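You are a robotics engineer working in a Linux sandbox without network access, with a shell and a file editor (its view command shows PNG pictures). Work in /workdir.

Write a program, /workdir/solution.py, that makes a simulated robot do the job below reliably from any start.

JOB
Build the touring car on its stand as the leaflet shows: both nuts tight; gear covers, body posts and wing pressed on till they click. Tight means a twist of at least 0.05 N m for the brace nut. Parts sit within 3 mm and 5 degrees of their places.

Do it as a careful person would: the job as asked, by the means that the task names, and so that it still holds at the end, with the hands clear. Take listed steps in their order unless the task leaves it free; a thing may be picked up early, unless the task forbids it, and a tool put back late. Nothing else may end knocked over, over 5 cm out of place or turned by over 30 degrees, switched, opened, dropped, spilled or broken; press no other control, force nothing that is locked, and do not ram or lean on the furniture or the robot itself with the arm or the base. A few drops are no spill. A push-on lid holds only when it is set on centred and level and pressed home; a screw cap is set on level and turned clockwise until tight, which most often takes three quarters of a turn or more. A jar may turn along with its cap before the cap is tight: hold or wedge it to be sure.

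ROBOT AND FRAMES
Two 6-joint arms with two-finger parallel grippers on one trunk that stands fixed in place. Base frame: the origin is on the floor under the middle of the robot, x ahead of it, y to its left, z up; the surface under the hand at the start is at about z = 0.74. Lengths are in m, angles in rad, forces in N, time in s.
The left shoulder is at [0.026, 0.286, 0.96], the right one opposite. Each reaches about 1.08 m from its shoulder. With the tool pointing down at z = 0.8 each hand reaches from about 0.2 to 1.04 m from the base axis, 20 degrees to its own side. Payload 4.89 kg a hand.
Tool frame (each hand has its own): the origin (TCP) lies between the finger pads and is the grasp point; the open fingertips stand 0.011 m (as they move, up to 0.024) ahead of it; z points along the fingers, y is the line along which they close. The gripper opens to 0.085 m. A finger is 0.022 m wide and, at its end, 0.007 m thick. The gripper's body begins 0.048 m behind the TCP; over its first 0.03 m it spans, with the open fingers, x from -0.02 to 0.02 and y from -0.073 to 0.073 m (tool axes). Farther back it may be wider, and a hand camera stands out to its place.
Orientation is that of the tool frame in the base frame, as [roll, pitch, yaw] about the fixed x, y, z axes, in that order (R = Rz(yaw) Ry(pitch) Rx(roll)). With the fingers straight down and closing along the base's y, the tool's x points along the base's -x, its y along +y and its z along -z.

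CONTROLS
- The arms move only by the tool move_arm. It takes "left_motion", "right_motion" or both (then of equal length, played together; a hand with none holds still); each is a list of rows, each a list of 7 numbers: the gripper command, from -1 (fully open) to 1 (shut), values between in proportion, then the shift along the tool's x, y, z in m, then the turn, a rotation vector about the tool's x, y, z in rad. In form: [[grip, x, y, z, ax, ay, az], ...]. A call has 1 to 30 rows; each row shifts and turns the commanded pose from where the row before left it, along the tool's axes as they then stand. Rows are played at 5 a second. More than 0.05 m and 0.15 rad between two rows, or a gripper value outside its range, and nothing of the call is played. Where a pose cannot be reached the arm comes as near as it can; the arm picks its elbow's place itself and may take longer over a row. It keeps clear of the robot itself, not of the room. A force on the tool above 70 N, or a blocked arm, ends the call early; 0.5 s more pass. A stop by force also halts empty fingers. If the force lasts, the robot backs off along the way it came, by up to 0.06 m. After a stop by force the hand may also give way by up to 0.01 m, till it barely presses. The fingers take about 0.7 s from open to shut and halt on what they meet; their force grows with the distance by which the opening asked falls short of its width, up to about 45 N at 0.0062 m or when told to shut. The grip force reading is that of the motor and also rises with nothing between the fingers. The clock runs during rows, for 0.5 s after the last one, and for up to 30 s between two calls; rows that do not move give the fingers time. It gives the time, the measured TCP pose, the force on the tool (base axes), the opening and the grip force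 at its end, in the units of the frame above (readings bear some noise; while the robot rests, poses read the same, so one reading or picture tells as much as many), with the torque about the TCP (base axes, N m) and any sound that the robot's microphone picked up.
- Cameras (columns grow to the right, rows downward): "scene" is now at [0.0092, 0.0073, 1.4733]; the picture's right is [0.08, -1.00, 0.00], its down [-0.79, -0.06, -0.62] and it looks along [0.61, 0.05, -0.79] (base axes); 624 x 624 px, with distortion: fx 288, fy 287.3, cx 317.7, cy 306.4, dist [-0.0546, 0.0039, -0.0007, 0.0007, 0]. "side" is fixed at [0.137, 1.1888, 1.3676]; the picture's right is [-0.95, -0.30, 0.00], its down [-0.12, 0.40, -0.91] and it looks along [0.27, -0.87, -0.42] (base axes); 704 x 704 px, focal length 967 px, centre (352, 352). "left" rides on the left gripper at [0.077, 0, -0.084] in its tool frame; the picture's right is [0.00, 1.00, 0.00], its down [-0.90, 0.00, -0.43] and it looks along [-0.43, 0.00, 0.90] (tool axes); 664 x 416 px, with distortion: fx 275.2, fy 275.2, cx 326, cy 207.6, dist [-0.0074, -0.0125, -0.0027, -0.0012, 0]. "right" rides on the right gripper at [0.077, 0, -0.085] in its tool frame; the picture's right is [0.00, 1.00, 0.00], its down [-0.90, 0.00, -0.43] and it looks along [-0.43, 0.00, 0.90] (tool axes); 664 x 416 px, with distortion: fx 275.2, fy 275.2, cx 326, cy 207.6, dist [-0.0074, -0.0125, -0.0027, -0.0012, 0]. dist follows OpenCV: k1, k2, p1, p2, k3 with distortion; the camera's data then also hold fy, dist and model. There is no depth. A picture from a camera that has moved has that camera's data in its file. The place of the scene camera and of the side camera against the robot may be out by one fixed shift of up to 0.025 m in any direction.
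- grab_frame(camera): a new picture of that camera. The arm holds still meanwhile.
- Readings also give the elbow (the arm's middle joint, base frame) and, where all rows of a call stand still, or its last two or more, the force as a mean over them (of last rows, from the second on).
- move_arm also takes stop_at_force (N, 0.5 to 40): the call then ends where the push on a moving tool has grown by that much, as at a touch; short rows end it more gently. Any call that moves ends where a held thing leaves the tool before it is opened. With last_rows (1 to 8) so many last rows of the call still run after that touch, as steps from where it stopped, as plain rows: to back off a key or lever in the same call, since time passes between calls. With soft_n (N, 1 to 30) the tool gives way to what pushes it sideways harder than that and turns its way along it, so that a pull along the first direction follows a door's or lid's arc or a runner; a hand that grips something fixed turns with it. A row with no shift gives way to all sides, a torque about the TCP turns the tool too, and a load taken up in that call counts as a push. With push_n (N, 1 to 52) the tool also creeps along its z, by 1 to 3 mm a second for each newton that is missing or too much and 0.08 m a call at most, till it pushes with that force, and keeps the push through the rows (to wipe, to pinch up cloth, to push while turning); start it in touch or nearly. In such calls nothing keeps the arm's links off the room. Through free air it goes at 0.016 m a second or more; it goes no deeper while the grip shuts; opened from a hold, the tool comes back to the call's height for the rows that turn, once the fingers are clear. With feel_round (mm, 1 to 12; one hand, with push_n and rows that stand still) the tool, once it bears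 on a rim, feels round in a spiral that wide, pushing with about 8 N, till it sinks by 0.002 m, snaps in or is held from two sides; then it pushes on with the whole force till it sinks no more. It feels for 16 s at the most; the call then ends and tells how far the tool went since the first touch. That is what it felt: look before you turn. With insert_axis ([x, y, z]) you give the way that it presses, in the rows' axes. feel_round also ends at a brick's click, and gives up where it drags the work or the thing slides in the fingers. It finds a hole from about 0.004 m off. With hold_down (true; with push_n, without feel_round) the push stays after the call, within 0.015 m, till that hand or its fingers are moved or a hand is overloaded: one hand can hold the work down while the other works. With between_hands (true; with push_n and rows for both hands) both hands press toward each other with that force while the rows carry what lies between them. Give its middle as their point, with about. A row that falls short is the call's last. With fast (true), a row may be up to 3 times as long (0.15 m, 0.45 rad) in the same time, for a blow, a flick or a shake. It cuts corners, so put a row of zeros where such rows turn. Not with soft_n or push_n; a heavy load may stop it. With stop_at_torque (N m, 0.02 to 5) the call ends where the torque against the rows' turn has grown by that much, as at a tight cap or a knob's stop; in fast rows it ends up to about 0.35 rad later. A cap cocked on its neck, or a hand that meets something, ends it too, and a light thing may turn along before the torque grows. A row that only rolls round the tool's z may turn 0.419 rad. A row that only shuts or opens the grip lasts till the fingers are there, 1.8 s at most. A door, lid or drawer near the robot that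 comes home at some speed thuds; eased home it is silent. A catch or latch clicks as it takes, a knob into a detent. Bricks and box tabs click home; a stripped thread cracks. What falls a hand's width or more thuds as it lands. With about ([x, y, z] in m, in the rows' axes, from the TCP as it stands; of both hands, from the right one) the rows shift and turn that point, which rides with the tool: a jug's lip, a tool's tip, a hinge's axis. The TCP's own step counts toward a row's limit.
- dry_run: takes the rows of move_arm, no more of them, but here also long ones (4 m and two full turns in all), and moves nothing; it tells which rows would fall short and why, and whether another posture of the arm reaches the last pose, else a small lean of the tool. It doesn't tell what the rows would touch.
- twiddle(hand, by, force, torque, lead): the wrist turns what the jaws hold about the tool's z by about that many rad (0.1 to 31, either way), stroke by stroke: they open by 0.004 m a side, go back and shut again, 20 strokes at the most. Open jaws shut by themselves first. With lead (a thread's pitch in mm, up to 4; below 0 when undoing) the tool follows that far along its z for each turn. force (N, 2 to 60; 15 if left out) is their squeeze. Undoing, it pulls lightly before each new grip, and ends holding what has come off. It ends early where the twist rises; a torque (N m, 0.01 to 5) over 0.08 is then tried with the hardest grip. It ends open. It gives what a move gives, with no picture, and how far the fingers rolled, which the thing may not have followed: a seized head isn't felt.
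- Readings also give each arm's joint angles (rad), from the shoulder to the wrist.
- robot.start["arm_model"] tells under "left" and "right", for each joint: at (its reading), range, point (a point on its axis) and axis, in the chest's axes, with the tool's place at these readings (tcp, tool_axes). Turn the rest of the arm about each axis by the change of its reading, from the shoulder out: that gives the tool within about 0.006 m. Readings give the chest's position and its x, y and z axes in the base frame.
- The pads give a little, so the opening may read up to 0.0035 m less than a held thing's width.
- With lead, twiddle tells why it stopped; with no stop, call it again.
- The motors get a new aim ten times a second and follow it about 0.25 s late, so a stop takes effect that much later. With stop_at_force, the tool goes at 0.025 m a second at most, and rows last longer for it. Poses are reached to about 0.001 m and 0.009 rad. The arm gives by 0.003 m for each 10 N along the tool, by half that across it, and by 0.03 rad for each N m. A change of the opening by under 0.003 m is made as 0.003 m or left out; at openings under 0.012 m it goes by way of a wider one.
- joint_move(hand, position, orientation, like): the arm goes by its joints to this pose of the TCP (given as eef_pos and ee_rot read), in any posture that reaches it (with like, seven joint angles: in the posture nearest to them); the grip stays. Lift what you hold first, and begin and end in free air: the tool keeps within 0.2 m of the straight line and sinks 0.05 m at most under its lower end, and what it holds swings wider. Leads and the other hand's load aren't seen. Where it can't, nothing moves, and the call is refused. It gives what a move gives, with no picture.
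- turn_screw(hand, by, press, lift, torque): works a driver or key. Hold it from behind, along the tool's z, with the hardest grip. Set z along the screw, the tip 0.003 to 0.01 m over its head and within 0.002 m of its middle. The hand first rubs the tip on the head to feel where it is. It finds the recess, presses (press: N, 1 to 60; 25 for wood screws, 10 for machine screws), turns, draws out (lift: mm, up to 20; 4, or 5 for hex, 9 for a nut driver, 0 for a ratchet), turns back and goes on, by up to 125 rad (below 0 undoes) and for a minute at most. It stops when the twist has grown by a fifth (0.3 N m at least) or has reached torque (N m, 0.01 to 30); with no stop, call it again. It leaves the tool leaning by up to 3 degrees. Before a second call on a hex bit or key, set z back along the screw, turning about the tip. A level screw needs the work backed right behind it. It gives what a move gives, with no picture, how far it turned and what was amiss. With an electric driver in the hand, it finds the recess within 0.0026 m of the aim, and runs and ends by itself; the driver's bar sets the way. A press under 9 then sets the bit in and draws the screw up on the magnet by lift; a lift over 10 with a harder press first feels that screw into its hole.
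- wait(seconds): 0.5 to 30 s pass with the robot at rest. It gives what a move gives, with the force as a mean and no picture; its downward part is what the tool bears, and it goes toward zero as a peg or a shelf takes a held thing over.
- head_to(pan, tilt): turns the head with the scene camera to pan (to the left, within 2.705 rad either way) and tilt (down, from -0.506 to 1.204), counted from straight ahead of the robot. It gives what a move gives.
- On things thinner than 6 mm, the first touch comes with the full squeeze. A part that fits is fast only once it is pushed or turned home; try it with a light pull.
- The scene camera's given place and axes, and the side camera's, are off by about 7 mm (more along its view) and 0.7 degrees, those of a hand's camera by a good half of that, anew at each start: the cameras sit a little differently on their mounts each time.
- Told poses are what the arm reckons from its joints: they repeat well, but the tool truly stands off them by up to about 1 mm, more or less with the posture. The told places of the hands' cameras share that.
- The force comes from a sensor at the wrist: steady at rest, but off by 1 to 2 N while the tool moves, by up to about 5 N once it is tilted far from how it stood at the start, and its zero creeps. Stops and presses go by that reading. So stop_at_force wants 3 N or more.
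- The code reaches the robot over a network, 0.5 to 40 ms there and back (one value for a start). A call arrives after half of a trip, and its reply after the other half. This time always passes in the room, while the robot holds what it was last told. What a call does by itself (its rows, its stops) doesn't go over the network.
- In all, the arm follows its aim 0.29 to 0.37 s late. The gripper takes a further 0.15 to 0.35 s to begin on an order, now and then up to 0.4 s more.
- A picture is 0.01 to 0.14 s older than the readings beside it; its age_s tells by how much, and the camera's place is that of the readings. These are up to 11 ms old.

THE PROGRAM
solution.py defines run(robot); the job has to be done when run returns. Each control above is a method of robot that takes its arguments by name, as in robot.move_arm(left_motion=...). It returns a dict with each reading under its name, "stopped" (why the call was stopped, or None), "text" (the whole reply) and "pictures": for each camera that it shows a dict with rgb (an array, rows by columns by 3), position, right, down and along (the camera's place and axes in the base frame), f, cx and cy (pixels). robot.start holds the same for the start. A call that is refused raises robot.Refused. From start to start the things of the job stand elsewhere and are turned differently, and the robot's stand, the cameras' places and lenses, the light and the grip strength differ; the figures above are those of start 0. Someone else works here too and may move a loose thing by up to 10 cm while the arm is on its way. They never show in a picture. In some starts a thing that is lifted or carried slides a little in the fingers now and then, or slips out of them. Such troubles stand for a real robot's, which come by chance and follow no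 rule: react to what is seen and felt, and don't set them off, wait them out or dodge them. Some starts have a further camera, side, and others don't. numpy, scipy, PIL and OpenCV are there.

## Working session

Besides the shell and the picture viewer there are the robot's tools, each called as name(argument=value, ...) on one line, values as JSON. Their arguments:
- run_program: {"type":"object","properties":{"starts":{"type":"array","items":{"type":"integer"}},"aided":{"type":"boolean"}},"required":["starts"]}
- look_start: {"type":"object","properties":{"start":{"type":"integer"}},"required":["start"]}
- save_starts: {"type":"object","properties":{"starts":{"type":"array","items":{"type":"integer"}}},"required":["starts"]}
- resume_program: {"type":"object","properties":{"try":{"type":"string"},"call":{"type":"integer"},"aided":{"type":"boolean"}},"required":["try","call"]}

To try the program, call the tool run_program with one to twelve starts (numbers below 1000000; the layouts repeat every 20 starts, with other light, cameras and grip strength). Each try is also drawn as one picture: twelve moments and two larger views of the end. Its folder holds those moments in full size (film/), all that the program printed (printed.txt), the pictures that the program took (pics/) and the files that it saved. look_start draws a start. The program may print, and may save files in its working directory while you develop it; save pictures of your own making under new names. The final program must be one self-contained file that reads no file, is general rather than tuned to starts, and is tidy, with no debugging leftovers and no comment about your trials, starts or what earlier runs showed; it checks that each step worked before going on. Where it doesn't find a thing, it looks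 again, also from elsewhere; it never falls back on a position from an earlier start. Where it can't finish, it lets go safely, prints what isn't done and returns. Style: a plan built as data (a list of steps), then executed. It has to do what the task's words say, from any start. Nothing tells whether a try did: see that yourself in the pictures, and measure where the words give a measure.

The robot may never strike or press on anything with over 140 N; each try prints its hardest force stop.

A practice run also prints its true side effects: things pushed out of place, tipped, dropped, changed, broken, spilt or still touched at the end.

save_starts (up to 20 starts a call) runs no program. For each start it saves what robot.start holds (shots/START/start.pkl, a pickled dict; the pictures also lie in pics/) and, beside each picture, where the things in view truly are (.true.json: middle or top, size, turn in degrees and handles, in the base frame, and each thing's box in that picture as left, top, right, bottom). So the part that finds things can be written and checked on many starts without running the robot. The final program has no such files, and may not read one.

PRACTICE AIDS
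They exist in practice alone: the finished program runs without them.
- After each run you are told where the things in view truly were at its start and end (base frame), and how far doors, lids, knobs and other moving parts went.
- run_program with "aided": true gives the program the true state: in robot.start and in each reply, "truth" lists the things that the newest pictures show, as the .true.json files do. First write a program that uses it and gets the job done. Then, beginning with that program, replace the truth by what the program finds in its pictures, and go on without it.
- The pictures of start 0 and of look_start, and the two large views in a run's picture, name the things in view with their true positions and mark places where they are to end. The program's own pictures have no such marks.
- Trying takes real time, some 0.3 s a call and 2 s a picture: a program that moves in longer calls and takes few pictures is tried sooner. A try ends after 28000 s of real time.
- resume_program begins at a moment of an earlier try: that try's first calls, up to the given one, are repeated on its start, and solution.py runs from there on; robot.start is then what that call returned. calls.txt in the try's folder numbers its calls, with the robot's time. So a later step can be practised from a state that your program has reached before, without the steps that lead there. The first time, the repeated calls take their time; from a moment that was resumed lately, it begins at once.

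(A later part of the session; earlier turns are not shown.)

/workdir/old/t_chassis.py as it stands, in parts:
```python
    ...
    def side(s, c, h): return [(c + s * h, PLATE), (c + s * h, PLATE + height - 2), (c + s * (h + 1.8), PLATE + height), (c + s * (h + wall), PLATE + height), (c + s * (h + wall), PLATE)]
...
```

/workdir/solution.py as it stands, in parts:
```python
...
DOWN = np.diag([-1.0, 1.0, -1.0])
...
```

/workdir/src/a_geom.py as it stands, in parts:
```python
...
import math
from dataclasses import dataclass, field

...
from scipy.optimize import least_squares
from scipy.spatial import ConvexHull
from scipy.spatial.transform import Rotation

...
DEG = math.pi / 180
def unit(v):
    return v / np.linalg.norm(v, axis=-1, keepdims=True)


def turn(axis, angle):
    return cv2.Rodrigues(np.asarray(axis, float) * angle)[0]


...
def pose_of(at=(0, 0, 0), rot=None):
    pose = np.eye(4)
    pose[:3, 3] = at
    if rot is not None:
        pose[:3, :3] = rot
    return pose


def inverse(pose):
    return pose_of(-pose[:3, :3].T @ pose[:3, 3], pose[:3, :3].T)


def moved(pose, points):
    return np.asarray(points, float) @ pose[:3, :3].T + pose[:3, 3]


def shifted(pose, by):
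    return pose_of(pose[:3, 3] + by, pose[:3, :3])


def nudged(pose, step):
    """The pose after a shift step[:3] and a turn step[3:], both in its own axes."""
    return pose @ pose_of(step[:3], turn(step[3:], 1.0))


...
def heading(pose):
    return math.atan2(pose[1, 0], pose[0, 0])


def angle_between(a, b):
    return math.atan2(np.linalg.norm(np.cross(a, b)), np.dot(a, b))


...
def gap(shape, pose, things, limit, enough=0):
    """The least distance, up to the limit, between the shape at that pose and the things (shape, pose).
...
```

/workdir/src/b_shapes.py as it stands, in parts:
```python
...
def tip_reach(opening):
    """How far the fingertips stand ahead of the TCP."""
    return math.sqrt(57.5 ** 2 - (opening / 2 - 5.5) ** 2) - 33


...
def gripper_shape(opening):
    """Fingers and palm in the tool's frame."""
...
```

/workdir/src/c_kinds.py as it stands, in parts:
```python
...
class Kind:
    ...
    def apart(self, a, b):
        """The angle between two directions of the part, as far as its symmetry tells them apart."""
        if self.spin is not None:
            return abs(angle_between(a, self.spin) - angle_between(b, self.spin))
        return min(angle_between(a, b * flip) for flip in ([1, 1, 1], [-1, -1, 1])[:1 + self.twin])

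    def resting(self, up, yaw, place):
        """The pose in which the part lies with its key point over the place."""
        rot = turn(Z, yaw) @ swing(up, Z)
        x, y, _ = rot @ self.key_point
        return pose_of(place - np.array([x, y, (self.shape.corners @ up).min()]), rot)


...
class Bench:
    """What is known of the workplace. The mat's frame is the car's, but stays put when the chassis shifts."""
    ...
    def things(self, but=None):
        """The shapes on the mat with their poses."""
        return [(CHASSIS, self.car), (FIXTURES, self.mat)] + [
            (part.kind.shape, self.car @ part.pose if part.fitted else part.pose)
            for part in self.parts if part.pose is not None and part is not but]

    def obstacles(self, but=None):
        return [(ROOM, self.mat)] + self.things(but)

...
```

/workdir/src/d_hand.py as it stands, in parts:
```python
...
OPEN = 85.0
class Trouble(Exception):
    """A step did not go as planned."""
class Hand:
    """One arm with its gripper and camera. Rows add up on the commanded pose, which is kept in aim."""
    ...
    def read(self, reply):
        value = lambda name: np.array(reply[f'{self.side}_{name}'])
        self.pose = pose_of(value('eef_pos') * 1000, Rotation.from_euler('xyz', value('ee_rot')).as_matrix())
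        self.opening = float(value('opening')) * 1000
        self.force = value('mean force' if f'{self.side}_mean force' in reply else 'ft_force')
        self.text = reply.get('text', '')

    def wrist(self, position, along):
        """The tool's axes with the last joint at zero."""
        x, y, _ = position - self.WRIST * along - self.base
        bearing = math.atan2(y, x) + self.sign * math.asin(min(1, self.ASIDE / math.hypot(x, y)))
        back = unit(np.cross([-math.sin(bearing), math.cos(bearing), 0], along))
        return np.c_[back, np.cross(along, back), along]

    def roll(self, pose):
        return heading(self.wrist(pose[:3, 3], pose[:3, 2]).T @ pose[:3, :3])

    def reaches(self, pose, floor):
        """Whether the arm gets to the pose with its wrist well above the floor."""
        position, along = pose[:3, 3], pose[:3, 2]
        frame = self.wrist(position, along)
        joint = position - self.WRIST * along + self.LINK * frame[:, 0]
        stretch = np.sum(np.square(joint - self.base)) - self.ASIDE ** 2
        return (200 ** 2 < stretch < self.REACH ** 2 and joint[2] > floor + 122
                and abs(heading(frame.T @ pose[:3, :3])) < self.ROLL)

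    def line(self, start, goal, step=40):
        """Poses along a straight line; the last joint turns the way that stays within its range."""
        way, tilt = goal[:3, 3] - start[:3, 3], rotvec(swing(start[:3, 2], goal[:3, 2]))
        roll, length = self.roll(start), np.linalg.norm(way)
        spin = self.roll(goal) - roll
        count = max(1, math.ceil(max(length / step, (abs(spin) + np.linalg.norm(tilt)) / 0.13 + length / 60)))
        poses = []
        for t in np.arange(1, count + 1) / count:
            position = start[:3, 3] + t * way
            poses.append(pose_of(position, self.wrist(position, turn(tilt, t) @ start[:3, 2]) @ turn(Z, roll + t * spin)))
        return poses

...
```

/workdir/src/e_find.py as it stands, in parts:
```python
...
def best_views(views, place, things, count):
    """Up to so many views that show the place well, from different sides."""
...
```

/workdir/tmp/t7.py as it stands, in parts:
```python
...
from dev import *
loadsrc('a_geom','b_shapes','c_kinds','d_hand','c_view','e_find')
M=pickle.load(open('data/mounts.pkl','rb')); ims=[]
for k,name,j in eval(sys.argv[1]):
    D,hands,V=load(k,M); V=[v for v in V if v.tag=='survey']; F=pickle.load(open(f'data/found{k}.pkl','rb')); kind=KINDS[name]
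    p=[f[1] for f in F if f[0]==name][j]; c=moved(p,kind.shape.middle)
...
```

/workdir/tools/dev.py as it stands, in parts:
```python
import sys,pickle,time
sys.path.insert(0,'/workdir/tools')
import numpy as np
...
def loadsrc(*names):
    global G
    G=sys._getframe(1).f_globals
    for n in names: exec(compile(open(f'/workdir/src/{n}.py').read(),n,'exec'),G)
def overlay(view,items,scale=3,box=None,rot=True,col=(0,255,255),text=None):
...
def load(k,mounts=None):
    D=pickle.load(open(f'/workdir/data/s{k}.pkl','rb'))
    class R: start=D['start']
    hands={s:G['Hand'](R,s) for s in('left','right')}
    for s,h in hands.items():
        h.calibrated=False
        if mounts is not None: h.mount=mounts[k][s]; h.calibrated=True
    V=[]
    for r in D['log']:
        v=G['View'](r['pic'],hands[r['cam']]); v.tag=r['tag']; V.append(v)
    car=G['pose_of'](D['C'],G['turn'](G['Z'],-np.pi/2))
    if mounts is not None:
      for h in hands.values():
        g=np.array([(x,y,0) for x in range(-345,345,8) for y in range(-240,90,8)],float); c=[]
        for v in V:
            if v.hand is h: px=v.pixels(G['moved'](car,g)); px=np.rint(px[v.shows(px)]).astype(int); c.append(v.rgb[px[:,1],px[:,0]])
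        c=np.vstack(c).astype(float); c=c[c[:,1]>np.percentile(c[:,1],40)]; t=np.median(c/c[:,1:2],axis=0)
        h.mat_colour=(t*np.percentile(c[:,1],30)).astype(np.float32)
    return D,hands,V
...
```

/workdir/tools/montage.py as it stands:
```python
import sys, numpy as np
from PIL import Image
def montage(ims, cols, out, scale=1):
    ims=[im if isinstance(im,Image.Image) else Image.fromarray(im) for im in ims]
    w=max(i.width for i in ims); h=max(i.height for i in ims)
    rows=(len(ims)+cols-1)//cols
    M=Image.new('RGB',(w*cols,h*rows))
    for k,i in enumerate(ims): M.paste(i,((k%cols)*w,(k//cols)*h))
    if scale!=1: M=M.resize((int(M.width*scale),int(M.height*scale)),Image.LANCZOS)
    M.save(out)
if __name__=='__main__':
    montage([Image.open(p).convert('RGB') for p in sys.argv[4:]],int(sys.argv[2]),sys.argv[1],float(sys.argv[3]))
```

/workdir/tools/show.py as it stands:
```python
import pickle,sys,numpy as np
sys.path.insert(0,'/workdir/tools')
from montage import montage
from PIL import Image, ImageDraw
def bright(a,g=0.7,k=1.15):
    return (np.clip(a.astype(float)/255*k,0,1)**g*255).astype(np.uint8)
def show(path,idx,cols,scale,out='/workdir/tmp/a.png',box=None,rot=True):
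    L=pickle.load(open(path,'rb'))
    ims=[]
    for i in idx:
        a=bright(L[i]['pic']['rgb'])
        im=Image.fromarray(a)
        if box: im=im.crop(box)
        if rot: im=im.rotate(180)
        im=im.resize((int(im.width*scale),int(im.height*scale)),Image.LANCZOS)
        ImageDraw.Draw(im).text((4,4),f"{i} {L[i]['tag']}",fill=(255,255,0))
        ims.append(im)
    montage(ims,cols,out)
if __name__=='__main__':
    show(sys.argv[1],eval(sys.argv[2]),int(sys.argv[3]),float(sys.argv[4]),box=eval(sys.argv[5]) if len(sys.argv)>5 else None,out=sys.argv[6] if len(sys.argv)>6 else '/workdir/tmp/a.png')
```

```bash
cd /workdir; cat > src/f_grasp.py <<'E'
# ---------------------------------------------------------------------------
# Choosing how to take a part and where to bring it
# ---------------------------------------------------------------------------

# Where the pads can bear on each part: the axis they close along and the box between them.
PINCHES = dict(
    battery=[(1, (-36, 36), (-15, 15), (2, 19)), (0, (-36, 36), (-15, 15), (2, 19)), (2, (-36, 36), (-15, 15), (0, 19))],
    brace=[(1, (-18, 18), (-4, 4), (4, 12)), (1, (-50, 50), (-7, 7), (0, 4))],
    nut=[(1, (-1, 1), (-8, 8), (3, 13))],
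    control=[(1, (-15, 15), (-13, 13), (0, 18)), (0, (-15, 15), (-13, 13), (0, 20)), (2, (-15, 15), (-13, 13), (0, 20))],
    servo=[(1, (-7.5, 7.5), (-16, 16), (0, 27)), (0, (-7.5, 7.5), (-16, 16), (0, 27))],
    receiver=[(1, (-10, 10), (-13, 13), (2, 16)), (0, (-10, 10), (-13, 13), (2, 16)), (2, (-10, 10), (-13, 13), (0, 16))],
    motor=[(0, (-22, 32), (-5, 5), (-6, 6)), (1, (-22, 22), (-14, 14), (-1, 1))],
    axle=[(0, (-3, 3), ys, (-1, 1)) for ys in ((-58, -17), (17, 58))],
    shaft=[(1, (-70, 50), (-3, 3), (-1, 1))],
    cover=[(1, (-26, 26), (-20, 20), (0, 12.5)), (0, (-26, 26), (-20, 20), (0, 12.5))],
    deck=[(1, (-20, 20), (-5, 5), (3, 13)), (1, (-60, 60), (-11, 11), (0, 3))],
    post=[(1, (-1, 1), (-6.5, 6.5), (0, 19))],
    wing=[(0, (-9, 21), (-46, 46), (22, 31)), (1, (-5.6, 7), (-9.3, 9.3), (0, 19))],
    bumper=[(0, (-14.5, 11), (-30, 30), (0, 16)), (2, (-10, 11), (-30, 30), (0, 16))],
)
HALF_TURN = pose_of(rot=turn(Z, math.pi))
APPROACH = 26  # how far from a part the hand takes its last look
STEEPEST = 56 * DEG  # the tool's greatest lean


@dataclass(eq=False)
class Grasp:
    """A pose of the tool in a part's frame, the width between the pads, and a cost for its weaknesses."""
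    tool: np.ndarray
    width: float
    cost: float


@dataclass(eq=False)
class Move:
    """How a hand is to take a part that lies at the pose, and where it is to leave it: at the target, which is
    a seat in the car's frame if direct, else a resting place in the base frame."""
    cost: float
    hand: Hand
    pose: np.ndarray
    grasp: Grasp
    opening: float
    pull: np.ndarray
    target: np.ndarray
    release: float
    direct: bool


@functools.cache
def grasps(kind):
    found = []
    for axis, *spans in PINCHES[kind.name]:
        close, width = np.eye(3)[axis], np.ptp(spans[axis])
        spots = np.array(list(itertools.product(*(
            [np.mean(span)] if k == axis else np.linspace(*span, round(np.ptp(span)) + 1) for k, span in enumerate(spans)))))
        for angle in np.arange(0, 360, 15) * DEG:
            along = turn(close, angle) @ (X if axis == 2 else -Z)
            frame = np.c_[np.cross(close, along), close, along]
            (us, middles, vs), mass = (spots @ frame).T, kind.mass_point @ frame
            for aside in (0, -4, 4, -8, 8, -14, 14, -22, 22):
                centre = np.clip(mass[0], us.min(), us.max()) + aside if np.ptp(us) > 4 else us.mean() + aside
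                under = np.abs(us - centre) < 10
                for depth in (3.5, 5, 7, 9, 12, 16) if under.any() else ():
                    tip = vs[under].min() + depth
                    held = under & (vs < tip - 0.9)
                    extent, u = math.hypot(np.ptp(us[held]), np.ptp(vs[held])), us[held].mean()
                    cost = (0.09 * max(0, 9 - depth) ** 2 + 0.02 * depth + 25 / (extent + 2) + 0.3 * abs(u - centre)
                            + 0.08 * abs(u - mass[0]) + 3 * (np.ptp(vs) < 5 and np.ptp(vs) > 2))
                    tool = pose_of(frame @ [centre, middles[0], tip - tip_reach(width)], frame)
                    found.append(Grasp(tool, width, cost))
    return found


@functools.cache
def encloses(kind, grasp):
    """Whether the fingers get round the part without touching it elsewhere."""
    return gap(gripper_shape(round(grasp.width + 2)), grasp.tool, [(kind.shape, np.eye(4))], 0.5) > 0.2


def equivalents(kind, pose):
    """The poses in which the part looks the same; one that is round about a level axis keeps its z up."""
    if kind.spin is None:
        return [pose, pose @ HALF_TURN][:1 + kind.twin]
    axis, top = pose[:3, :3] @ kind.spin, X if kind.spin[2] else Z
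    up = unit(np.cross(np.cross(axis, Z + 0.03 * X * (abs(axis[2]) > 0.99)), axis))
    level = pose_of(pose[:3, 3], np.c_[axis, up, np.cross(axis, up)] @ np.c_[kind.spin, top, np.cross(kind.spin, top)].T)
    if kind.spin[2]:
        return [level @ pose_of(rot=turn(Z, angle * DEG)) for angle in range(0, 360, 15 if abs(axis[2]) > 0.7 else 180)]
    return [level, level @ HALF_TURN][:1 + kind.twin]


def lean(tool):
    return math.acos(np.clip(-tool[2, 2], -1, 1))


def finger_room(tools, width, things, margins):
    """The best opening for the fingers at these tool poses and a cost for its tightness."""
    closed = min(gap(gripper_shape(round(width)), tool, things, 2.5) for tool in tools)
    play, opening = 0, width
    for margin in margins if closed > 0.8 else ():
        if margin / 2 > play and width + margin <= OPEN:
            clear = min(gap(gripper_shape(round(width + margin)), tool, things, margin / 2) for tool in tools)
            play, opening = max((play, opening), (clear + 0.01 * margin, width + margin))
    return opening, 5 / min(play, 4) + 3 / closed - 2.45 if play > 0.8 else math.inf


def arm_room(hand, tools, bench, things):
    """Whether the arm reaches the tool poses, and higher up, with its wrist and camera clear."""
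    return (all(hand.reaches(tool, bench.mat[2, 3]) for tool in tools + [shifted(tools[-1], 50 * Z)])
            and all(gap(WRIST_SHAPE, tool, things, 7) > 6 for tool in tools))


def way_out(kind, pose, things):
    """The level pull, mostly none, after which the part can be lifted freely."""
    def tightest(ways):
        return min(gap(kind.shape, shifted(pose, way), things, 2, enough=-3) for way in ways)

    rises, now = np.outer((3, 6, 12, 24), Z), tightest([Z])
    if tightest(rises) > min(now, 1.2) - 0.8:
        return np.zeros(3)
    for length in (4, 8, 12, 18, 26):
        pulls = [length * turn(Z, angle * DEG) @ X + Z for angle in range(0, 360, 30)]
        room, pull = max(((tightest(pull + rises), pull) for pull in pulls
                          if tightest([0.5 * pull, pull]) > min(now, 0.6) - 0.5), key=lambda pair: pair[0], default=(0, None))
        if room > 1.9:
            return pull
    return np.zeros(3)


class Planner:
    """Finds the cheapest move for a part: straight to its seat if that can be done, else to a free place on the
    mat where it lies more upright, is better to get at, and is within reach of both hands."""

    def __init__(self, bench, hands, part, seat):
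        self.bench, self.hands, self.kind, self.seat = bench, hands, part.kind, seat
        self.things = bench.obstacles(but=part)
        self.pull = way_out(part.kind, part.pose, bench.things(but=part))
        self.options = [(grasp.cost + 5 * lean(pose @ grasp.tool) ** 2, pose, grasp)
                        for pose in equivalents(part.kind, part.pose) for grasp in grasps(part.kind)
                        if pose[2, :3] @ grasp.tool[:3, 2] < -math.cos(STEEPEST)]

    def move(self):
        direct = [(cost + 9 * lean(grasp.tool) ** 2, pose, grasp, None) for cost, pose, grasp in self.options
                  if lean(grasp.tool) < self.seat.lean + 0.01 and (self.seat.lean or abs(grasp.tool[0, 3]) < 0.1)]
        rests = [up for up in (Z, X, -X, Y, -Y) if any(self.kind.apart(up, rest) < 15 * DEG for rest in self.kind.ups)]
        aside = [(cost + 5 * angle_between(-up, grasp.tool[:3, 2]) ** 2 + 40 * (up[2] < 1), pose, grasp, up)
                 for cost, pose, grasp in self.options for up in rests
                 if abs(up @ grasp.tool[:3, 1]) < 0.1 and up @ grasp.tool[:3, 2] < -math.cos(STEEPEST)]
        best = self.cheapest(direct) or self.cheapest(aside)
        if best is None:
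            raise Trouble(f'no way to get hold of the {self.kind.name}')
        return best

    def cheapest(self, options):
        best = None
        for cost, pose, grasp, up in sorted(options, key=lambda option: option[0]):
            if best and cost > best.cost:
                break
            tool = pose @ grasp.tool
            takers = [(hand, Grasp(grasp.tool @ flip, grasp.width, grasp.cost)) for hand in self.hands
                      for flip in (np.eye(4), HALF_TURN) if hand.reaches(tool @ flip, self.bench.mat[2, 3])]
            if not takers or not encloses(self.kind, grasp):
                continue
            way = [tool, nudged(tool, np.r_[-APPROACH * Z, 0, 0, 0]), shifted(tool, self.pull + 10 * Z)]
            opening, tightness = finger_room(way, grasp.width, self.things, (12, 7, 4))
            if cost + tightness < (best.cost if best else math.inf):
                for hand, held in takers:
                    flip = inverse(grasp.tool) @ held.tool
                    if arm_room(hand, [tool @ flip for tool in way], self.bench, self.things):
                        ends = self.seatings(hand, held) if up is None else self.restings(hand, held, up)
                        for more, target, release in ends:
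                            total = cost + tightness + more + hand.strain(pose @ held.tool)
                            if total < (best.cost if best else math.inf):
                                best = Move(total, hand, pose, held, opening, self.pull, target, release, up is None)
        return best

    def seatings(self, hand, grasp):
        """The ways to seat the part with this grasp, as (cost, pose in the car's frame, opening to let go)."""
        found = []
        for target in equivalents(self.kind, pose_of(self.seat.at)):
            tool = target @ grasp.tool
            if hand.reaches(self.bench.car @ tool, self.bench.mat[2, 3]):
                eye = (tool @ hand.mount)[:3, 3]
                outlook = 0.02 * np.linalg.norm((eye - 0.7 * target[:3, 3] * X)[:2]) + 0.03 * max(0, 80 - eye[2] + tool[2, 3])
                found.append((outlook + hand.strain(self.bench.car @ tool), target))
        for cost, target in sorted(found, key=lambda pair: pair[0])[:8]:
            tools = [self.bench.car @ shifted(target, way) @ grasp.tool for way in [np.zeros(3), *self.seat.way()]]
            if arm_room(hand, tools, self.bench, self.things):
                release, tightness = finger_room(tools, grasp.width, self.things, (8, 4))
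                if tightness < math.inf:
                    return [(cost + tightness, target, release)]
        return []

    @functools.cached_property
    def free_places(self):
        """Places on the mat between the two arms, the roomiest first."""
        points = np.vstack([moved(at, shape.points[::3]) for shape, at in self.things[1:]])[:, :2]
        places = moved(self.bench.mat, [(x, y, 0) for x in range(-260, 261, 10) for y in range(-220, -69, 10)])
        room = np.minimum(KDTree(points).query(places[:, :2])[0], self.kind.shape.radius + 35)
        return places[np.argsort(0.08 * np.abs(places[:, 1]) - room)[:60]]

    def restings(self, hand, grasp, up):
        """A way to lay the part down with that side up, as (cost, pose, opening to let go)."""
        middle = self.kind.shape.middle
        for rank, place in enumerate(self.free_places):
            for yaw in (0, 180, 90, 270, 45, 135, 225, 315):
                target = self.kind.resting(up, heading(self.bench.car) + yaw * DEG, place)
                target = shifted(target, (place - moved(target, middle)) * [1, 1, 0])
                tools = [target @ grasp.tool, shifted(target @ grasp.tool, 20 * Z)]
                if (arm_room(hand, tools, self.bench, self.things) and self.kind.shape.nearest is not None
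                        and gap(self.kind.shape, target, self.things[1:], 8) > 7):
                    release, tightness = finger_room(tools, grasp.width, self.things, (10,))
                    if tightness < math.inf or gap(gripper_shape(round(grasp.width)), tools[0], self.things[:1], 1) < 0.9:
                        return [(tightness + 0.02 * rank, target, release)]
        return []
E
python - <<'E'
p='/workdir/src/f_grasp.py'; s=open(p).read()
s=s.replace(" and self.kind.shape.nearest is not None\n","\n")
open(p,'w').write(s)
p='/workdir/src/a_geom.py'; s=open(p).read()
s=s.replace("from scipy.spatial import ConvexHull\n","from scipy.spatial import ConvexHull, KDTree\n").replace("from dataclasses import dataclass, field","from dataclasses import dataclass")
open(p,'w').write(s)
p='/workdir/src/d_hand.py'; s=open(p).read()
a=s.index('    def reaches'); b=s.index('    def line')
s=s[:a]+'''    def posture(self, pose):
        """How far the arm is stretched, the height of its wrist and the angle of its last joint."""
        position, along = pose[:3, 3], pose[:3, 2]
        frame = self.wrist(position, along)
        joint = position - self.WRIST * along + self.LINK * frame[:, 0]
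        stretch = math.sqrt(max(0, np.sum(np.square(joint - self.base)) - self.ASIDE ** 2))
        return stretch, joint[2], heading(frame.T @ pose[:3, :3])

    def reaches(self, pose, floor):
        """Whether the arm gets to the pose, with its wrist well above the floor and not far on the other's side."""
        stretch, height, roll = self.posture(pose)
        return 200 < stretch < self.REACH and height > floor + 122 and abs(roll) < self.ROLL and self.sign * pose[1, 3] > -330

    def strain(self, pose):
        """A cost for poses near the limits of the arm or on the other's side."""
        stretch, _, roll = self.posture(pose)
        return 0.03 * max(0, stretch - self.REACH + 50) + max(0, abs(roll) - 2.2) + 0.005 * max(0, 60 - self.sign * pose[1, 3])

'''+s[b:]
s=s.replace('''    def roll(self, pose):
        return heading(self.wrist(pose[:3, 3], pose[:3, 2]).T @ pose[:3, :3])

''','').replace("roll, length = self.roll(start), np.linalg.norm(way)\n        spin = self.roll(goal) - roll","roll, length = self.posture(start)[2], np.linalg.norm(way)\n        spin = self.posture(goal)[2] - roll")
s=s.replace('''        back = unit(np.cross([-math.sin(bearing), math.cos(bearing), 0], along))
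        return np.c_[back, np.cross(along, back), along]''','''        back = unit(cross((-math.sin(bearing), math.cos(bearing), 0), along))
        return np.array([back, cross(along, back), along]).T''')
open(p,'w').write(s)
p='/workdir/src/a_geom.py'; s=open(p).read()
s=s.replace('''def turn(axis, angle):''','''def cross(a, b):
    return np.array([a[1] * b[2] - a[2] * b[1], a[2] * b[0] - a[0] * b[2], a[0] * b[1] - a[1] * b[0]])


def turn(axis, angle):''').replace("np.linalg.norm(np.cross(a, b)), np.dot(a, b))","math.hypot(*cross(a, b)), np.dot(a, b))")
open(p,'w').write(s)
E
cat > src/g_seats.py <<'E'
@dataclass(frozen=True)
class Seat:
    """Where a part belongs in the car's frame. It begins to engage at the entry height over that place, and
    rests proud of it until it is screwed or pressed home. lean is the most that the tool may lean;
    dodge is a level offset at which the part has to come down to the entry height."""
    kind: str
    at: tuple
    entry: float
    proud: float = 0
    lean: float = 31 * DEG
    dodge: tuple = (0, 0)

    def way(self):
        """The part's offsets from its place on the way in, the last first."""
        over = (self.entry + 3) * Z
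        return [over] + [over + (*self.dodge, rise) for rise in (0, 25)] * any(self.dodge)


SEATS = [Seat('battery', (14, -35, 22), 6), Seat('brace', (14, -35, 41), 12),
         Seat('nut', (-32, -35, 45), 8, 6.3, lean=0), Seat('nut', (60, -35, 45), 8, 6.3, lean=0),
         Seat('control', (-16.5, 33, 22), 6), Seat('servo', (-55.3, 33, 22), 6), Seat('receiver', (-56, -35, 22), 6),
         Seat('motor', (30, 27.1, 41.6), 14), Seat('axle', (-100, 0, 41.6), 18), Seat('axle', (100, 0, 41.6), 18),
         Seat('shaft', (0, 0, 41.5), 15), Seat('cover', (-100, 0, 46.75), 5, 2), Seat('cover', (100, 0, 46.75), 5, 2),
         Seat('deck', (0, 0, 61.5), 13.5), Seat('post', (-131, 0, 64.5), 10.5, 2, lean=46 * DEG), Seat('post', (131, 0, 64.5), 10.5, 2, lean=46 * DEG),
         Seat('wing', (152, 0, 51), 11, 2), Seat('bumper', (-151.5, 0, 22), 18, dodge=(-6, 0))]
E
cat > tmp/t12.py <<'E'
import sys; sys.path.insert(0,'/workdir/tools')
from dev import *
loadsrc('a_geom','b_shapes','c_kinds','d_hand','c_view','e_find','f_grasp','g_seats')
M=pickle.load(open('data/mounts.pkl','rb')); verbose=len(sys.argv)>2
for k in eval(sys.argv[1]):
    D=pickle.load(open(f'data/s{k}.pkl','rb'))
    class R: start=D['start']
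    hands=[Hand(R,s) for s in('left','right')]; bench=Bench(M[k]['leftcar']); bench.mat=pose_of(D['C'],turn(Z,-90*DEG))
    for part,(n,p,sc) in zip(bench.parts,pickle.load(open(f'data/found{k}.pkl','rb'))): assert n==part.kind.name; part.pose=p
    line=f'{k}:'; T=time.time()
    for seat in SEATS:
        part=min((p for p in bench.parts if p.kind.name==seat.kind and not p.fitted),key=lambda p:np.linalg.norm(p.pose[:3,3]-moved(bench.car,seat.at)))
        for n in range(5):
            t=time.time()
            try: m=Planner(bench,hands,part,seat).move()
            except Trouble as e: line+=f' {seat.kind} FAIL'; part.pose=pose_of(seat.at); part.fitted=True; break
            g=m.grasp.tool; tip=g[:3,3]+g[:3,2]*tip_reach(m.grasp.width)
            txt=f" {seat.kind}{'' if m.direct else '>'}[{m.hand.side[0]} c{m.cost:.0f} w{m.grasp.width:.0f}+{m.opening-m.grasp.width:.0f}/{m.release-m.grasp.width:.0f} tip{tip.round().astype(int).tolist()} l{lean(m.pose@g)/DEG:.0f}/{lean(m.target@g)/DEG:.0f}{' pull%d'%np.linalg.norm(m.pull) if m.pull.any() else ''} {time.time()-t:.1f}s]".replace(', ',',')
            if verbose: line+='\n'+txt
            elif not m.direct or m.cost>14 or m.pull.any() or time.time()-t>4 or (lean(m.target@g)>0.1 and seat.kind!='post'): line+=txt
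            part.pose=m.target
            if m.direct: part.fitted=True; break
    print(line,f'{time.time()-T:.0f}s',flush=True)
E
OMP_NUM_THREADS=1 timeout 500 python tmp/t12.py "[0]" v
```

```text
0:
 battery[l c3 w30+12/8 tip[0,0,10] l0/0 4.9s]
 brace[l c4 w8+12/8 tip[-4,0,5] l11/0 2.3s]
 nut>[l c48 w16+12/10 tip[2,0,7] l15/15 1.9s]
 nut>[r c47 w16+12/10 tip[-4,0,7] l0/0 1.4s]
 nut>[r c47 w16+12/10 tip[-4,0,7] l0/0 1.0s]
 nut>[r c47 w16+12/10 tip[-4,0,7] l0/0 1.0s]
 nut>[r c47 w16+12/10 tip[-4,0,7] l0/0 1.0s]
 nut>[r c47 w16+12/10 tip[-4,0,7] l0/0 1.0s]
 nut>[r c47 w16+12/10 tip[-4,0,7] l0/0 1.0s]
 nut>[r c47 w16+12/10 tip[-4,0,7] l0/0 0.9s]
 nut>[r c47 w16+12/10 tip[-4,0,7] l0/0 0.9s]
 nut>[r c47 w16+12/10 tip[-4,0,7] l0/0 0.9s]
 control[l c3 w26+12/8 tip[0,0,9] l0/0 6.5s]
 servo[l c3 w32+12/8 tip[0,0,11] l0/0 1.0s]
 receiver[l c7 w26+7/8 tip[-14,0,9] l0/0 7.0s]
 motor[l c7 w54+7/8 tip[5,0,1] l0/0 4.6s]
 axle[l c6 w6+12/8 tip[0,39,-8] l0/0 1.0s]
 axle[r c6 w6+12/8 tip[0,31,-8] l0/0 2.7s]
 shaft[r c20 w6+12/4 tip[4,0,3] l30/30 6.2s]
 cover[l c2 w40+12/8 tip[0,0,4] l0/0 1.4s]
 cover[r c3 w40+12/8 tip[0,0,4] l9/0 2.1s]
 deck[l c3 w10+12/8 tip[0,0,4] l0/0 1.4s]
 post[l c12 w13+12/8 tip[4,0,11] l45/45 0.5s]
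 post[r c23 w13+12/8 tip[-2,0,11] l45/45 1.2s]
 wing[r c5 w30+12/8 tip[6,22,22] l0/0 4.1s]
 bumper>[l c3 w26+12/10 tip[-2,-22,4] l0/0 3.2s]
 bumper>[l c3 w26+12/10 tip[-2,-22,4] l0/0 4.5s]
 bumper>[l c3 w26+12/10 tip[-2,-22,4] l0/0 3.8s]
 bumper>[l c3 w26+12/10 tip[-2,-22,4] l0/0 3.2s]
 bumper>[l c3 w26+12/10 tip[-2,-22,4] l0/0 3.1s] 76s
```

```bash
cd /workdir; cat > tmp/t13.py <<'E'
import sys; sys.path.insert(0,'/workdir/tools')
from dev import *
loadsrc('a_geom','b_shapes','c_kinds','d_hand','c_view','e_find','f_grasp','g_seats')
M=pickle.load(open('data/mounts.pkl','rb')); k=0
D=pickle.load(open(f'data/s{k}.pkl','rb'))
class R: start=D['start']
hands=[Hand(R,s) for s in('left','right')]; bench=Bench(M[k]['leftcar']); 
for s in SEATS[:-1]:
    p=[p for p in bench.parts if p.kind.name==s.kind and not p.fitted][0]; p.pose=pose_of(s.at); p.fitted=True
things=bench.obstacles(); seat=SEATS[-1]
for y in (-22,-26,-30):
  for w in (26,30):
    tool=pose_of((-1.75,y,5+tip_reach(25.5)),DOWN@turn(Z,90*DEG))
    for way in [np.zeros(3),*seat.way()]:
        T=bench.car@shifted(pose_of(seat.at),way)@tool
        print(y,w,way,[(i,round(g,1)) for i,t in enumerate(things) if (g:=gap(gripper_shape(w),T,[t],3))<3])
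print([p.kind.name for p in bench.parts if p.fitted])
print(KINDS['nut'].ups,[ (up,[KINDS['nut'].apart(up,r)/DEG for r in KINDS['nut'].ups]) for up in (Z,X)])
h=hands[0]
for ln in (30,45,-30,-45):
  for b in (0,90,180,270):
    T=pose_of((480,100,757),turn(Z,b*DEG)@turn(Y,ln*DEG)@DOWN); T=nudged(T,np.r_[-24*Z,0,0,0])
    print(ln,b,np.array(h.posture(T)),h.reaches(T,748),round(gap(WRIST_SHAPE,T,things[:1],20),1),round(gap(gripper_shape(16),T,things[:1],20),1))
E
OMP_NUM_THREADS=1 python tmp/t13.py
```

```text
-22 26 [0. 0. 0.] [(1, np.float64(-1.8)), (5, np.float64(-0.0)), (9, np.float64(-1.1)), (18, np.float64(-1.5))]
-22 26 [ 0.  0. 21.] [(5, np.float64(-0.0)), (9, np.float64(-0.8)), (18, np.float64(-0.9))]
-22 26 [-6.  0. 21.] [(5, np.float64(1.0)), (18, np.float64(-0.9))]
-22 26 [-6.  0. 46.] []
-22 30 [0. 0. 0.] [(1, np.float64(-1.8)), (5, np.float64(-0.0)), (9, np.float64(-0.8)), (18, np.float64(-1.4))]
-22 30 [ 0.  0. 21.] [(1, np.float64(2.8)), (5, np.float64(-0.0)), (9, np.float64(-1.1)), (18, np.float64(-1.1))]
-22 30 [-6.  0. 21.] [(5, np.float64(-0.0)), (9, np.float64(1.9)), (18, np.float64(-1.0))]
-22 30 [-6.  0. 46.] []
-26 26 [0. 0. 0.] [(1, np.float64(1.0)), (5, np.float64(0.1)), (9, np.float64(-1.1)), (18, np.float64(-0.4))]
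-26 26 [ 0.  0. 21.] [(9, np.float64(-0.8)), (18, np.float64(1.7))]
-26 26 [-6.  0. 21.] [(18, np.float64(2.3))]
-26 26 [-6.  0. 46.] []
-26 30 [0. 0. 0.] [(1, np.float64(1.0)), (5, np.float64(0.3)), (9, np.float64(-0.8)), (18, np.float64(-0.5))]
-26 30 [ 0.  0. 21.] [(1, np.float64(2.8)), (9, np.float64(-1.0)), (18, np.float64(1.7))]
-26 30 [-6.  0. 21.] [(9, np.float64(1.9)), (18, np.float64(2.4))]
-26 30 [-6.  0. 46.] []
-30 26 [0. 0. 0.] [(5, np.float64(0.3)), (9, np.float64(2.0))]
-30 26 [ 0.  0. 21.] [(9, np.float64(2.0))]
-30 26 [-6.  0. 21.] []
-30 26 [-6.  0. 46.] []
-30 30 [0. 0. 0.] [(5, np.float64(0.3)), (9, np.float64(2.0))]
-30 30 [ 0.  0. 21.] [(9, np.float64(2.0))]
-30 30 [-6.  0. 21.] [(9, np.float64(2.0))]
-30 30 [-6.  0. 46.] []
['axle', 'axle', 'deck', 'shaft', 'battery', 'wing', 'cover', 'cover', 'brace', 'servo', 'control', 'motor', 'nut', 'nut', 'receiver', 'post', 'post']
[array([0., 0., 1.]), array([-0.7 ,  0.09,  0.71]), array([0.99, 0.13, 0.  ]), array([ 0.,  0., -1.])] [(array([0., 0., 1.]), [0.0, 45.12333450265857, 90.0, 180.0]), (array([1., 0., 0.]), [90.0, 44.87666549734143, 0.0, 90.0])]
30 0 [ 542.33 1035.5    -0.27] True 20 2.4
30 90 [340.64 980.29  -1.71] True 20 2.4
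30 180 [319.47 942.62   2.68] True 20 2.4
30 270 [ 511.38 1018.54    0.9 ] True 20 2.4
45 0 [ 604.22 1014.3    -0.21] True 20 0.2
45 90 [319.66 945.59  -1.56] True 20 0.2
45 180 [305.02 881.38   2.69] True 20 0.2
45 270 [561.94 998.1    0.72] True 20 0.2
-30 0 [319.47 942.62  -0.46] True 20 2.4
-30 90 [ 511.38 1018.54   -2.24] True 20 2.4
-30 180 [ 542.33 1035.5     2.87] True 20 2.4
-30 270 [340.64 980.29   1.43] True 20 2.4
-45 0 [305.02 881.38  -0.45] True 20 0.2
-45 90 [561.94 998.1   -2.42] True 13.9 0.2
-45 180 [ 604.22 1014.3     2.93] True 13.9 0.2
-45 270 [319.66 945.59   1.58] True 13.9 0.2
```

```bash
cd /workdir; python - <<'E'
p='/workdir/src/f_grasp.py'; s=open(p).read()
a=s.index('@functools.cache\ndef grasps'); b=s.index('@functools.cache\ndef encloses')
s=s[:a]+'''@functools.cache
def grasps_at(kind, pinch, along):
    """The grasps of one pinch in which the fingers point along the given direction of the part."""
    axis, *spans = pinch
    close, width = np.eye(3)[axis], np.ptp(spans[axis])
    frame = np.c_[cross(close, along), close, along]
    grid = [[np.mean(span)] if k == axis else np.linspace(*span, round(np.ptp(span) / 1.5) + 1) for k, span in enumerate(spans)]
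    (us, middles, vs), mass = (np.array(list(itertools.product(*grid))) @ frame).T, kind.mass_point @ frame
    start = np.clip(mass[0], us.min(), us.max()) if np.ptp(us) > 12 else us.mean()
    found = []
    for centre in start + np.array([0, -2, 2, -4, 4, -8, 8, -14, 14, -22, 22, -30, 30, -38, 38]):
        under = np.abs(us - centre) < 10
        for depth in (3.5, 5, 6, 7, 9, 12, 16) if under.any() else ():
            tip = vs[under].min() + depth
            held = under & (vs < tip - 0.9)
            u, v = us[held], vs[held]
            extent, bearing = math.hypot(u.max() - u.min(), v.max() - v.min()), u.mean()
            cost = (0.09 * max(0, 9 - depth) ** 2 + 0.02 * depth + 25 / (extent + 2)
                    + 0.3 * abs(bearing - centre) + 0.08 * abs(bearing - mass[0]))
            found.append(Grasp(pose_of(frame @ [centre, middles[0], tip - tip_reach(width)], frame), width, cost))
    return found


def grasps(kind, up):
    """The grasps in which the tool doesn't lean too far while that direction of the part points up."""
    found = []
    for pinch in PINCHES[kind.name]:
        for angle in range(0, 360, 15):
            along = turn(np.eye(3)[pinch[0]], angle * DEG) @ (X if pinch[0] == 2 else -Z)
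            if along @ up < -math.cos(STEEPEST):
                found += grasps_at(kind, pinch, tuple(along))
    return found


'''+s[b:]
s=s.replace('''        self.options = [(grasp.cost + 5 * lean(pose @ grasp.tool) ** 2, pose, grasp)
                        for pose in equivalents(part.kind, part.pose) for grasp in grasps(part.kind)
                        if pose[2, :3] @ grasp.tool[:3, 2] < -math.cos(STEEPEST)]
''','''        poses = equivalents(part.kind, part.pose)
        self.options = [(grasp.cost + 5 * lean(pose @ grasp.tool) ** 2, pose, grasp)
                        for pose in poses[:(len(poses) + 1) // 2] for grasp in grasps(part.kind, pose[2, :3])]
''')
a=s.index("    def move(self)"); b=s.index("    def cheapest")
s=s[:a]+'''    def move(self):
        best = self.cheapest([(cost + 9 * lean(grasp.tool) ** 2, pose, grasp, None) for cost, pose, grasp in self.options
                              if lean(grasp.tool) < self.seat.lean + 0.01 and (self.seat.lean or abs(grasp.tool[0, 3]) < 0.1)])
        for ups in ([Z], [X, -X, Y, -Y]):
            ups = [up for up in ups if any(self.kind.apart(up, rest) < 15 * DEG for rest in self.kind.ups)]
            best = best or self.cheapest([
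                (cost + 5 * angle_between(-up, grasp.tool[:3, 2]) ** 2, pose, grasp, up) for cost, pose, grasp in self.options
                for up in ups if abs(up @ grasp.tool[:3, 1]) < 0.1 and up @ grasp.tool[:3, 2] < -math.cos(STEEPEST)])
        if best is None:
            raise Trouble(f'no way to get hold of the {self.kind.name}')
        return best

'''+s[b:]
s=s.replace("if best and cost > best.cost:","if best and cost + 1 > best.cost:")
s=s.replace("outlook = 0.02 * np.linalg.norm((eye - 0.7 * target[:3, 3] * X)[:2]) + 0.03 * max(0, 80 - eye[2] + tool[2, 3])","outlook = 0.015 * math.hypot(eye[0] - 0.7 * target[0, 3], eye[1]) + 0.02 * max(0, 70 - eye[2] + tool[2, 3])")
a=s.index("    def restings")
s=s[:a]+'''    def restings(self, hand, grasp, up):
        """A way to lay the part down with that side up, as (cost, pose, opening to let go).
        Where the fingers would meet the mat first, it is let go from a little higher."""
        fingers = moved(grasp.tool, gripper_shape(round(grasp.width)).corners)
        drop = max(0, (self.kind.shape.corners @ up).min() - (fingers @ up).min() + 1)
        for place in self.free_places if drop < 4.5 else ():
            for yaw in (0, 180, 90, 270, 45, 135, 225, 315):
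                target = self.kind.resting(up, heading(self.bench.car) + yaw * DEG, place + drop * Z)
                target = shifted(target, (place - moved(target, self.kind.shape.middle)) * [1, 1, 0])
                tools, others = [target @ grasp.tool, shifted(target @ grasp.tool, 20 * Z)], self.things[1:]
                if (arm_room(hand, tools, self.bench, self.things) and gap(self.kind.shape, target, others, 8) > 7
                        and gap(gripper_shape(min(OPEN, round(grasp.width + 10))), tools[0], others, 5) > 4):
                    return [(1.5 * drop, target, grasp.width + 10)]
        return []
'''
s=s.replace("bumper=[(0, (-14.5, 11), (-30, 30), (0, 16))","bumper=[(0, (-14, 11), (-32, 32), (0, 16))")
s=s.replace("brace=[(1, (-18, 18), (-4, 4), (4, 12)), (1, (-50, 50), (-7, 7), (0, 4))]","brace=[(1, (-18, 18), (-4, 4), (4, 12)), (1, (-50, 50), (-7, 7), (0, 4))]")
open(p,'w').write(s)
E
OMP_NUM_THREADS=1 timeout 500 python tmp/t12.py "[0]" v
```

```text
0:
 battery[l c3 w30+12/8 tip[0,0,10] l0/0 0.3s]
 brace[l c4 w8+12/8 tip[-4,0,5] l11/0 0.7s]
 nut>[l c16 w16+12/10 tip[1,0,9] l45/45 0.8s]
 nut[l c5 w16+12/8 tip[0,0,6] l0/0 2.5s]
 nut[r c5 w16+12/8 tip[0,0,6] l0/0 1.2s]
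 control[l c3 w26+12/8 tip[0,0,9] l0/0 1.3s]
 servo[l c2 w32+12/8 tip[0,0,11] l0/0 0.1s]
 receiver[l c7 w26+4/8 tip[-4,0,12] l15/15 5.4s]
 motor[l c6 w54+7/8 tip[5,0,1] l0/0 8.4s]
 axle[l c5 w6+12/8 tip[0,-39,-8] l0/0 0.3s]
 axle[r c5 w6+12/8 tip[0,-31,-8] l0/0 0.5s]
 shaft[r c8 w6+12/4 tip[-7,0,-6] l0/0 9.0s]
 cover[l c2 w40+12/8 tip[0,0,4] l0/0 0.2s]
 cover[r c2 w40+12/8 tip[0,0,4] l9/0 0.1s]
 deck[l c2 w10+12/8 tip[0,0,4] l0/0 0.1s]
 post[l c12 w13+12/8 tip[-4,0,11] l45/45 0.2s]
 post[r c21 w13+12/8 tip[3,0,12] l45/45 0.7s]
 wing[r c4 w30+12/8 tip[6,22,22] l0/0 4.1s]
 bumper[l c7 w25+12/8 tip[-2,30,7] l0/0 1.5s] 37s
```

```bash
cd /workdir; OMP_NUM_THREADS=1 python -m cProfile -s tottime tmp/t12.py "[0]" 2>&1 | head -22 | cut -c1-150; (OMP_NUM_THREADS=1 timeout 500 python tmp/t12.py "range(1,10)" > tmp/o1.txt 2>&1 &  OMP_NUM_THREADS=1 timeout 500 python tmp/t12.py "range(10,20)" > tmp/o2.txt 2>&1; wait); cat tmp/o1.txt tmp/o2.txt | sed -E 's/ (motor|shaft|wing|bumper|control)\[[lr] c[0-9] [^ ]+ [^ ]+ l[0-9]+\/0 [0-9]\.[0-9]s\]//g'
```

```text
0: nut>[l c16 w16+12/10 tip[1,0,9] l45/45 0.8s] receiver[l c7 w26+4/8 tip[-4,0,12] l15/15 6.5s] motor[l c6 w54+7/8 tip[5,0,1] l0/0 10.7s] shaft[r c8 w
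         15788038 function calls (15699470 primitive calls) in 46.394 seconds

   Ordered by: internal time

   ncalls  tottime  percall  cumtime  percall filename:lineno(function)
  1732722    9.817    0.000    9.817    0.000 {method 'reduce' of 'numpy.ufunc' objects}
   588854    6.984    0.000    7.178    0.000 a_geom:48(moved)
   100674    5.936    0.000   12.280    0.000 a_geom:183(nearest)
    28140    4.299    0.000   37.065    0.001 a_geom:219(gap)
   539006    3.314    0.000    6.728    0.000 a_geom:44(inverse)
   581774    1.737    0.000    2.440    0.000 _twodim_base_impl.py:176(eye)
   575353    1.303    0.000    3.704    0.000 a_geom:36(pose_of)
    38531    0.645    0.000    2.750    0.000 d_hand:44(posture)
   778005    0.603    0.000    4.838    0.000 {method 'all' of 'numpy.ndarray' objects}
      285    0.515    0.002    0.650    0.002 a_geom:179(distances)
    38531    0.511    0.000    1.652    0.000 d_hand:37(wrist)
   585483    0.488    0.000    0.488    0.000 {built-in method numpy.zeros}
   634202    0.481    0.000    4.683    0.000 {method 'min' of 'numpy.ndarray' objects}
    52175    0.385    0.000    0.683    0.000 shape_base.py:220(vstack)
   778007    0.353    0.000    4.235    0.000 _methods.py:66(_all)
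     8109    0.351    0.000    0.351    0.000 {Rodrigues}
1: receiver[r c3 w26+12/8 tip[2,0,9] l0/0 pull4 0.7s] post[l c18 w13+4/8 tip[-1,0,16] l45/45 1.0s] post[r c22 w13+12/8 tip[3,0,12] l45/45 0.6s] 21s
2: nut>[l c14 w16+12/10 tip[-1,0,7] l45/45 0.4s] motor[l c12 w54+12/8 tip[5,14,0] l0/0 14.9s] shaft[r c8 w6+12/4 tip[-7,0,-6] l0/0 15.5s] post[l c17 w13+12/8 tip[2,0,11] l45/45 1.4s] post[r c22 w13+12/8 tip[3,0,12] l45/45 1.9s] 51s
3: receiver[r c6 w26+7/8 tip[-4,0,12] l15/15 4.8s] motor[r c9 w54+12/8 tip[5,3,5] l15/15 9.2s] shaft[r c9 w6+12/4 tip[-9,0,-3] l15/15 6.8s] post[l c18 w13+12/8 tip[2,0,11] l45/45 0.5s] post>[r c5 w13+12/10 tip[-2,0,10] l0/0 0.5s] post[r c19 w13+12/8 tip[4,0,7] l45/45 1.4s] 33s
4: post[l c16 w13+12/8 tip[2,0,11] l45/45 1.1s] post>[r c17 w13+12/10 tip[5,0,8] l45/45 0.8s] 35s
5: battery[l c4 w30+12/8 tip[0,0,12] l0/0 5.5s] post[l c20 w13+7/8 tip[5,0,8] l45/45 1.9s] post[r c18 w13+12/8 tip[2,0,11] l45/45 1.0s] 33s
6: receiver[r c10 w20+12/8 tip[0,22,9] l0/0 11.8s] post[l c23 w13+4/8 tip[5,0,8] l45/45 0.8s] post>[r c4 w13+12/10 tip[-4,0,10] l0/0 0.2s] post[r c20 w13+12/8 tip[3,0,12] l45/45 2.2s] 46s
7: battery[r c4 w30+12/8 tip[0,0,10] l0/0 5.1s] brace[r c6 w8+12/8 tip[-9,0,8] l15/15 2.5s] post[l c19 w13+12/8 tip[4,0,7] l45/45 0.8s] post>[r c4 w13+12/10 tip[-5,0,10] l0/0 0.8s] post[r c20 w13+12/8 tip[3,0,12] l45/45 1.5s] 36s
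8: post>[l c4 w13+12/10 tip[-5,0,10] l0/0 0.2s] post[l c20 w13+12/8 tip[3,0,12] l45/45 1.5s] post[r c22 w13+12/8 tip[5,0,8] l45/45 0.9s] 28s
9: control[r c5 w26+12/8 tip[-1,0,12] l15/15 7.5s] shaft[r c8 w6+12/4 tip[-9,0,-3] l15/15 10.1s] cover[l c5 w40+7/8 tip[-14,0,6] l15/15 3.2s] post[l c18 w13+12/8 tip[2,0,11] l45/45 1.0s] post[r c23 w13+12/8 tip[4,0,7] l45/45 0.8s] 45s
10: post[l c19 w13+12/8 tip[4,0,7] l45/45 0.9s] post[r c19 w13+12/8 tip[2,0,11] l45/45 0.8s] 22s
11: post[l c16 w13+12/8 tip[1,0,12] l41/45 1.0s] post[r c17 w13+12/8 tip[5,0,10] l55/30 2.6s] 30s
12: receiver[l c5 w26+4/8 tip[0,0,10] l0/0 7.7s] post[l c20 w13+12/8 tip[3,0,12] l45/45 0.9s] post>[r c4 w13+12/10 tip[-4,0,10] l0/0 0.2s] post[r c20 w13+12/8 tip[3,0,12] l45/45 1.9s] bumper FAIL 45s
13: nut>[l c21 w16+12/10 tip[2,0,5] l45/45 3.3s] nut>[r c13 w16+12/10 tip[-2,0,9] l45/45 0.6s] receiver[l c9 w20+12/8 tip[0,-22,9] l0/0 pull4 4.4s] post[r c19 w13+12/8 tip[2,0,11] l45/45 0.7s] post[r c20 w13+12/8 tip[3,0,12] l45/45 1.0s] 37s
14: brace[r c5 w8+12/8 tip[1,0,8] l10/15 1.6s] receiver[r c5 w26+7/8 tip[-2,0,12] l15/15 3.6s] post>[l c3 w13+12/10 tip[-5,0,12] l0/0 1.3s] post[l c19 w13+12/8 tip[4,0,7] l45/45 2.4s] post[r c20 w13+12/8 tip[3,0,12] l45/45 0.8s] 36s
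15: receiver[l c9 w20+12/8 tip[0,-22,9] l0/0 pull4 3.0s] post[l c21 w13+12/8 tip[3,0,12] l45/45 1.6s] post>[r c4 w13+12/10 tip[-4,0,10] l0/0 0.8s] post[r c20 w13+12/8 tip[3,0,12] l45/45 2.5s] 43s
16: battery[l c3 w30+12/8 tip[0,0,10] l0/0 4.2s] post[r c21 w13+12/8 tip[4,0,7] l45/45 1.6s] post[r c23 w13+12/8 tip[3,0,12] l45/45 0.9s] 35s
17: battery[l c4 w30+7/8 tip[10,0,13] l15/15 5.2s] receiver[l c5 w26+4/8 tip[0,0,9] l0/0 7.8s] post[r c20 w13+12/8 tip[3,0,12] l45/45 0.7s] bumper[r c15 w25+12/8 tip[-2,-38,9] l0/0 3.4s] 41s
18: receiver[l c10 w20+12/8 tip[0,22,9] l0/0 14.4s] motor[l c6 w54+12/8 tip[5,0,1] l0/0 10.2s] shaft[r c8 w6+12/4 tip[-7,0,-6] l0/0 10.3s] post[l c20 w13+12/8 tip[2,0,11] l45/45 0.7s] post[r c15 w13+12/8 tip[5,0,10] l52/30 1.0s] 48s
19: receiver[l c9 w20+12/8 tip[0,22,9] l0/0 4.7s] shaft[r c8 w6+12/4 tip[-7,0,-6] l0/0 12.4s] post[l c17 w13+4/8 tip[2,0,11] l36/45 0.8s] 40s
```

```bash
cd /workdir; cat > tmp/t14.py <<'E'
import sys; sys.path.insert(0,'/workdir/tools')
from dev import *
loadsrc('a_geom','b_shapes','c_kinds','d_hand','c_view','e_find')
M=pickle.load(open('data/mounts.pkl','rb')); ims=[]
for k,name,j in eval(sys.argv[1]):
    D,hands,V=load(k,M); F=pickle.load(open(f'data/found{k}.pkl','rb')); kind=KINDS[name]; car=M[k]['leftcar']
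    p=[f[1] for f in F if f[0]==name][j]; c=moved(p,kind.shape.middle); q=inverse(car)@p
    v=best_views(V,c,[(CHASSIS,car)],1)[0]; b=90
    print(k,name,q[:3,3],round(heading(q)/DEG))
    ims.append(overlay(v,[(kind.shape,p)],200/b,box=float(b),text=f'{k} {name}'))
montage(ims,4,'tmp/a.png')
E
OMP_NUM_THREADS=1 python tmp/t14.py "(6,'receiver',0),(13,'receiver',0),(15,'receiver',0),(18,'receiver',0),(19,'receiver',0),(12,'bumper',0),(17,'bumper',0),(2,'motor',0)"
```

```text
6 receiver [-140.8   -57.87   -1.  ] 167
13 receiver [-175.45   12.66   -0.73] -112
15 receiver [-128.87   39.02   -1.04] -178
18 receiver [159.88 -44.54  -1.38] -140
19 receiver [-175.8   -10.3    -1.96] 99
12 bumper [-69.54  86.56  -0.73] -72
17 bumper [-267.55 -212.39   -0.23] -169
2 motor [  85.49 -213.06   13.87] 173
```

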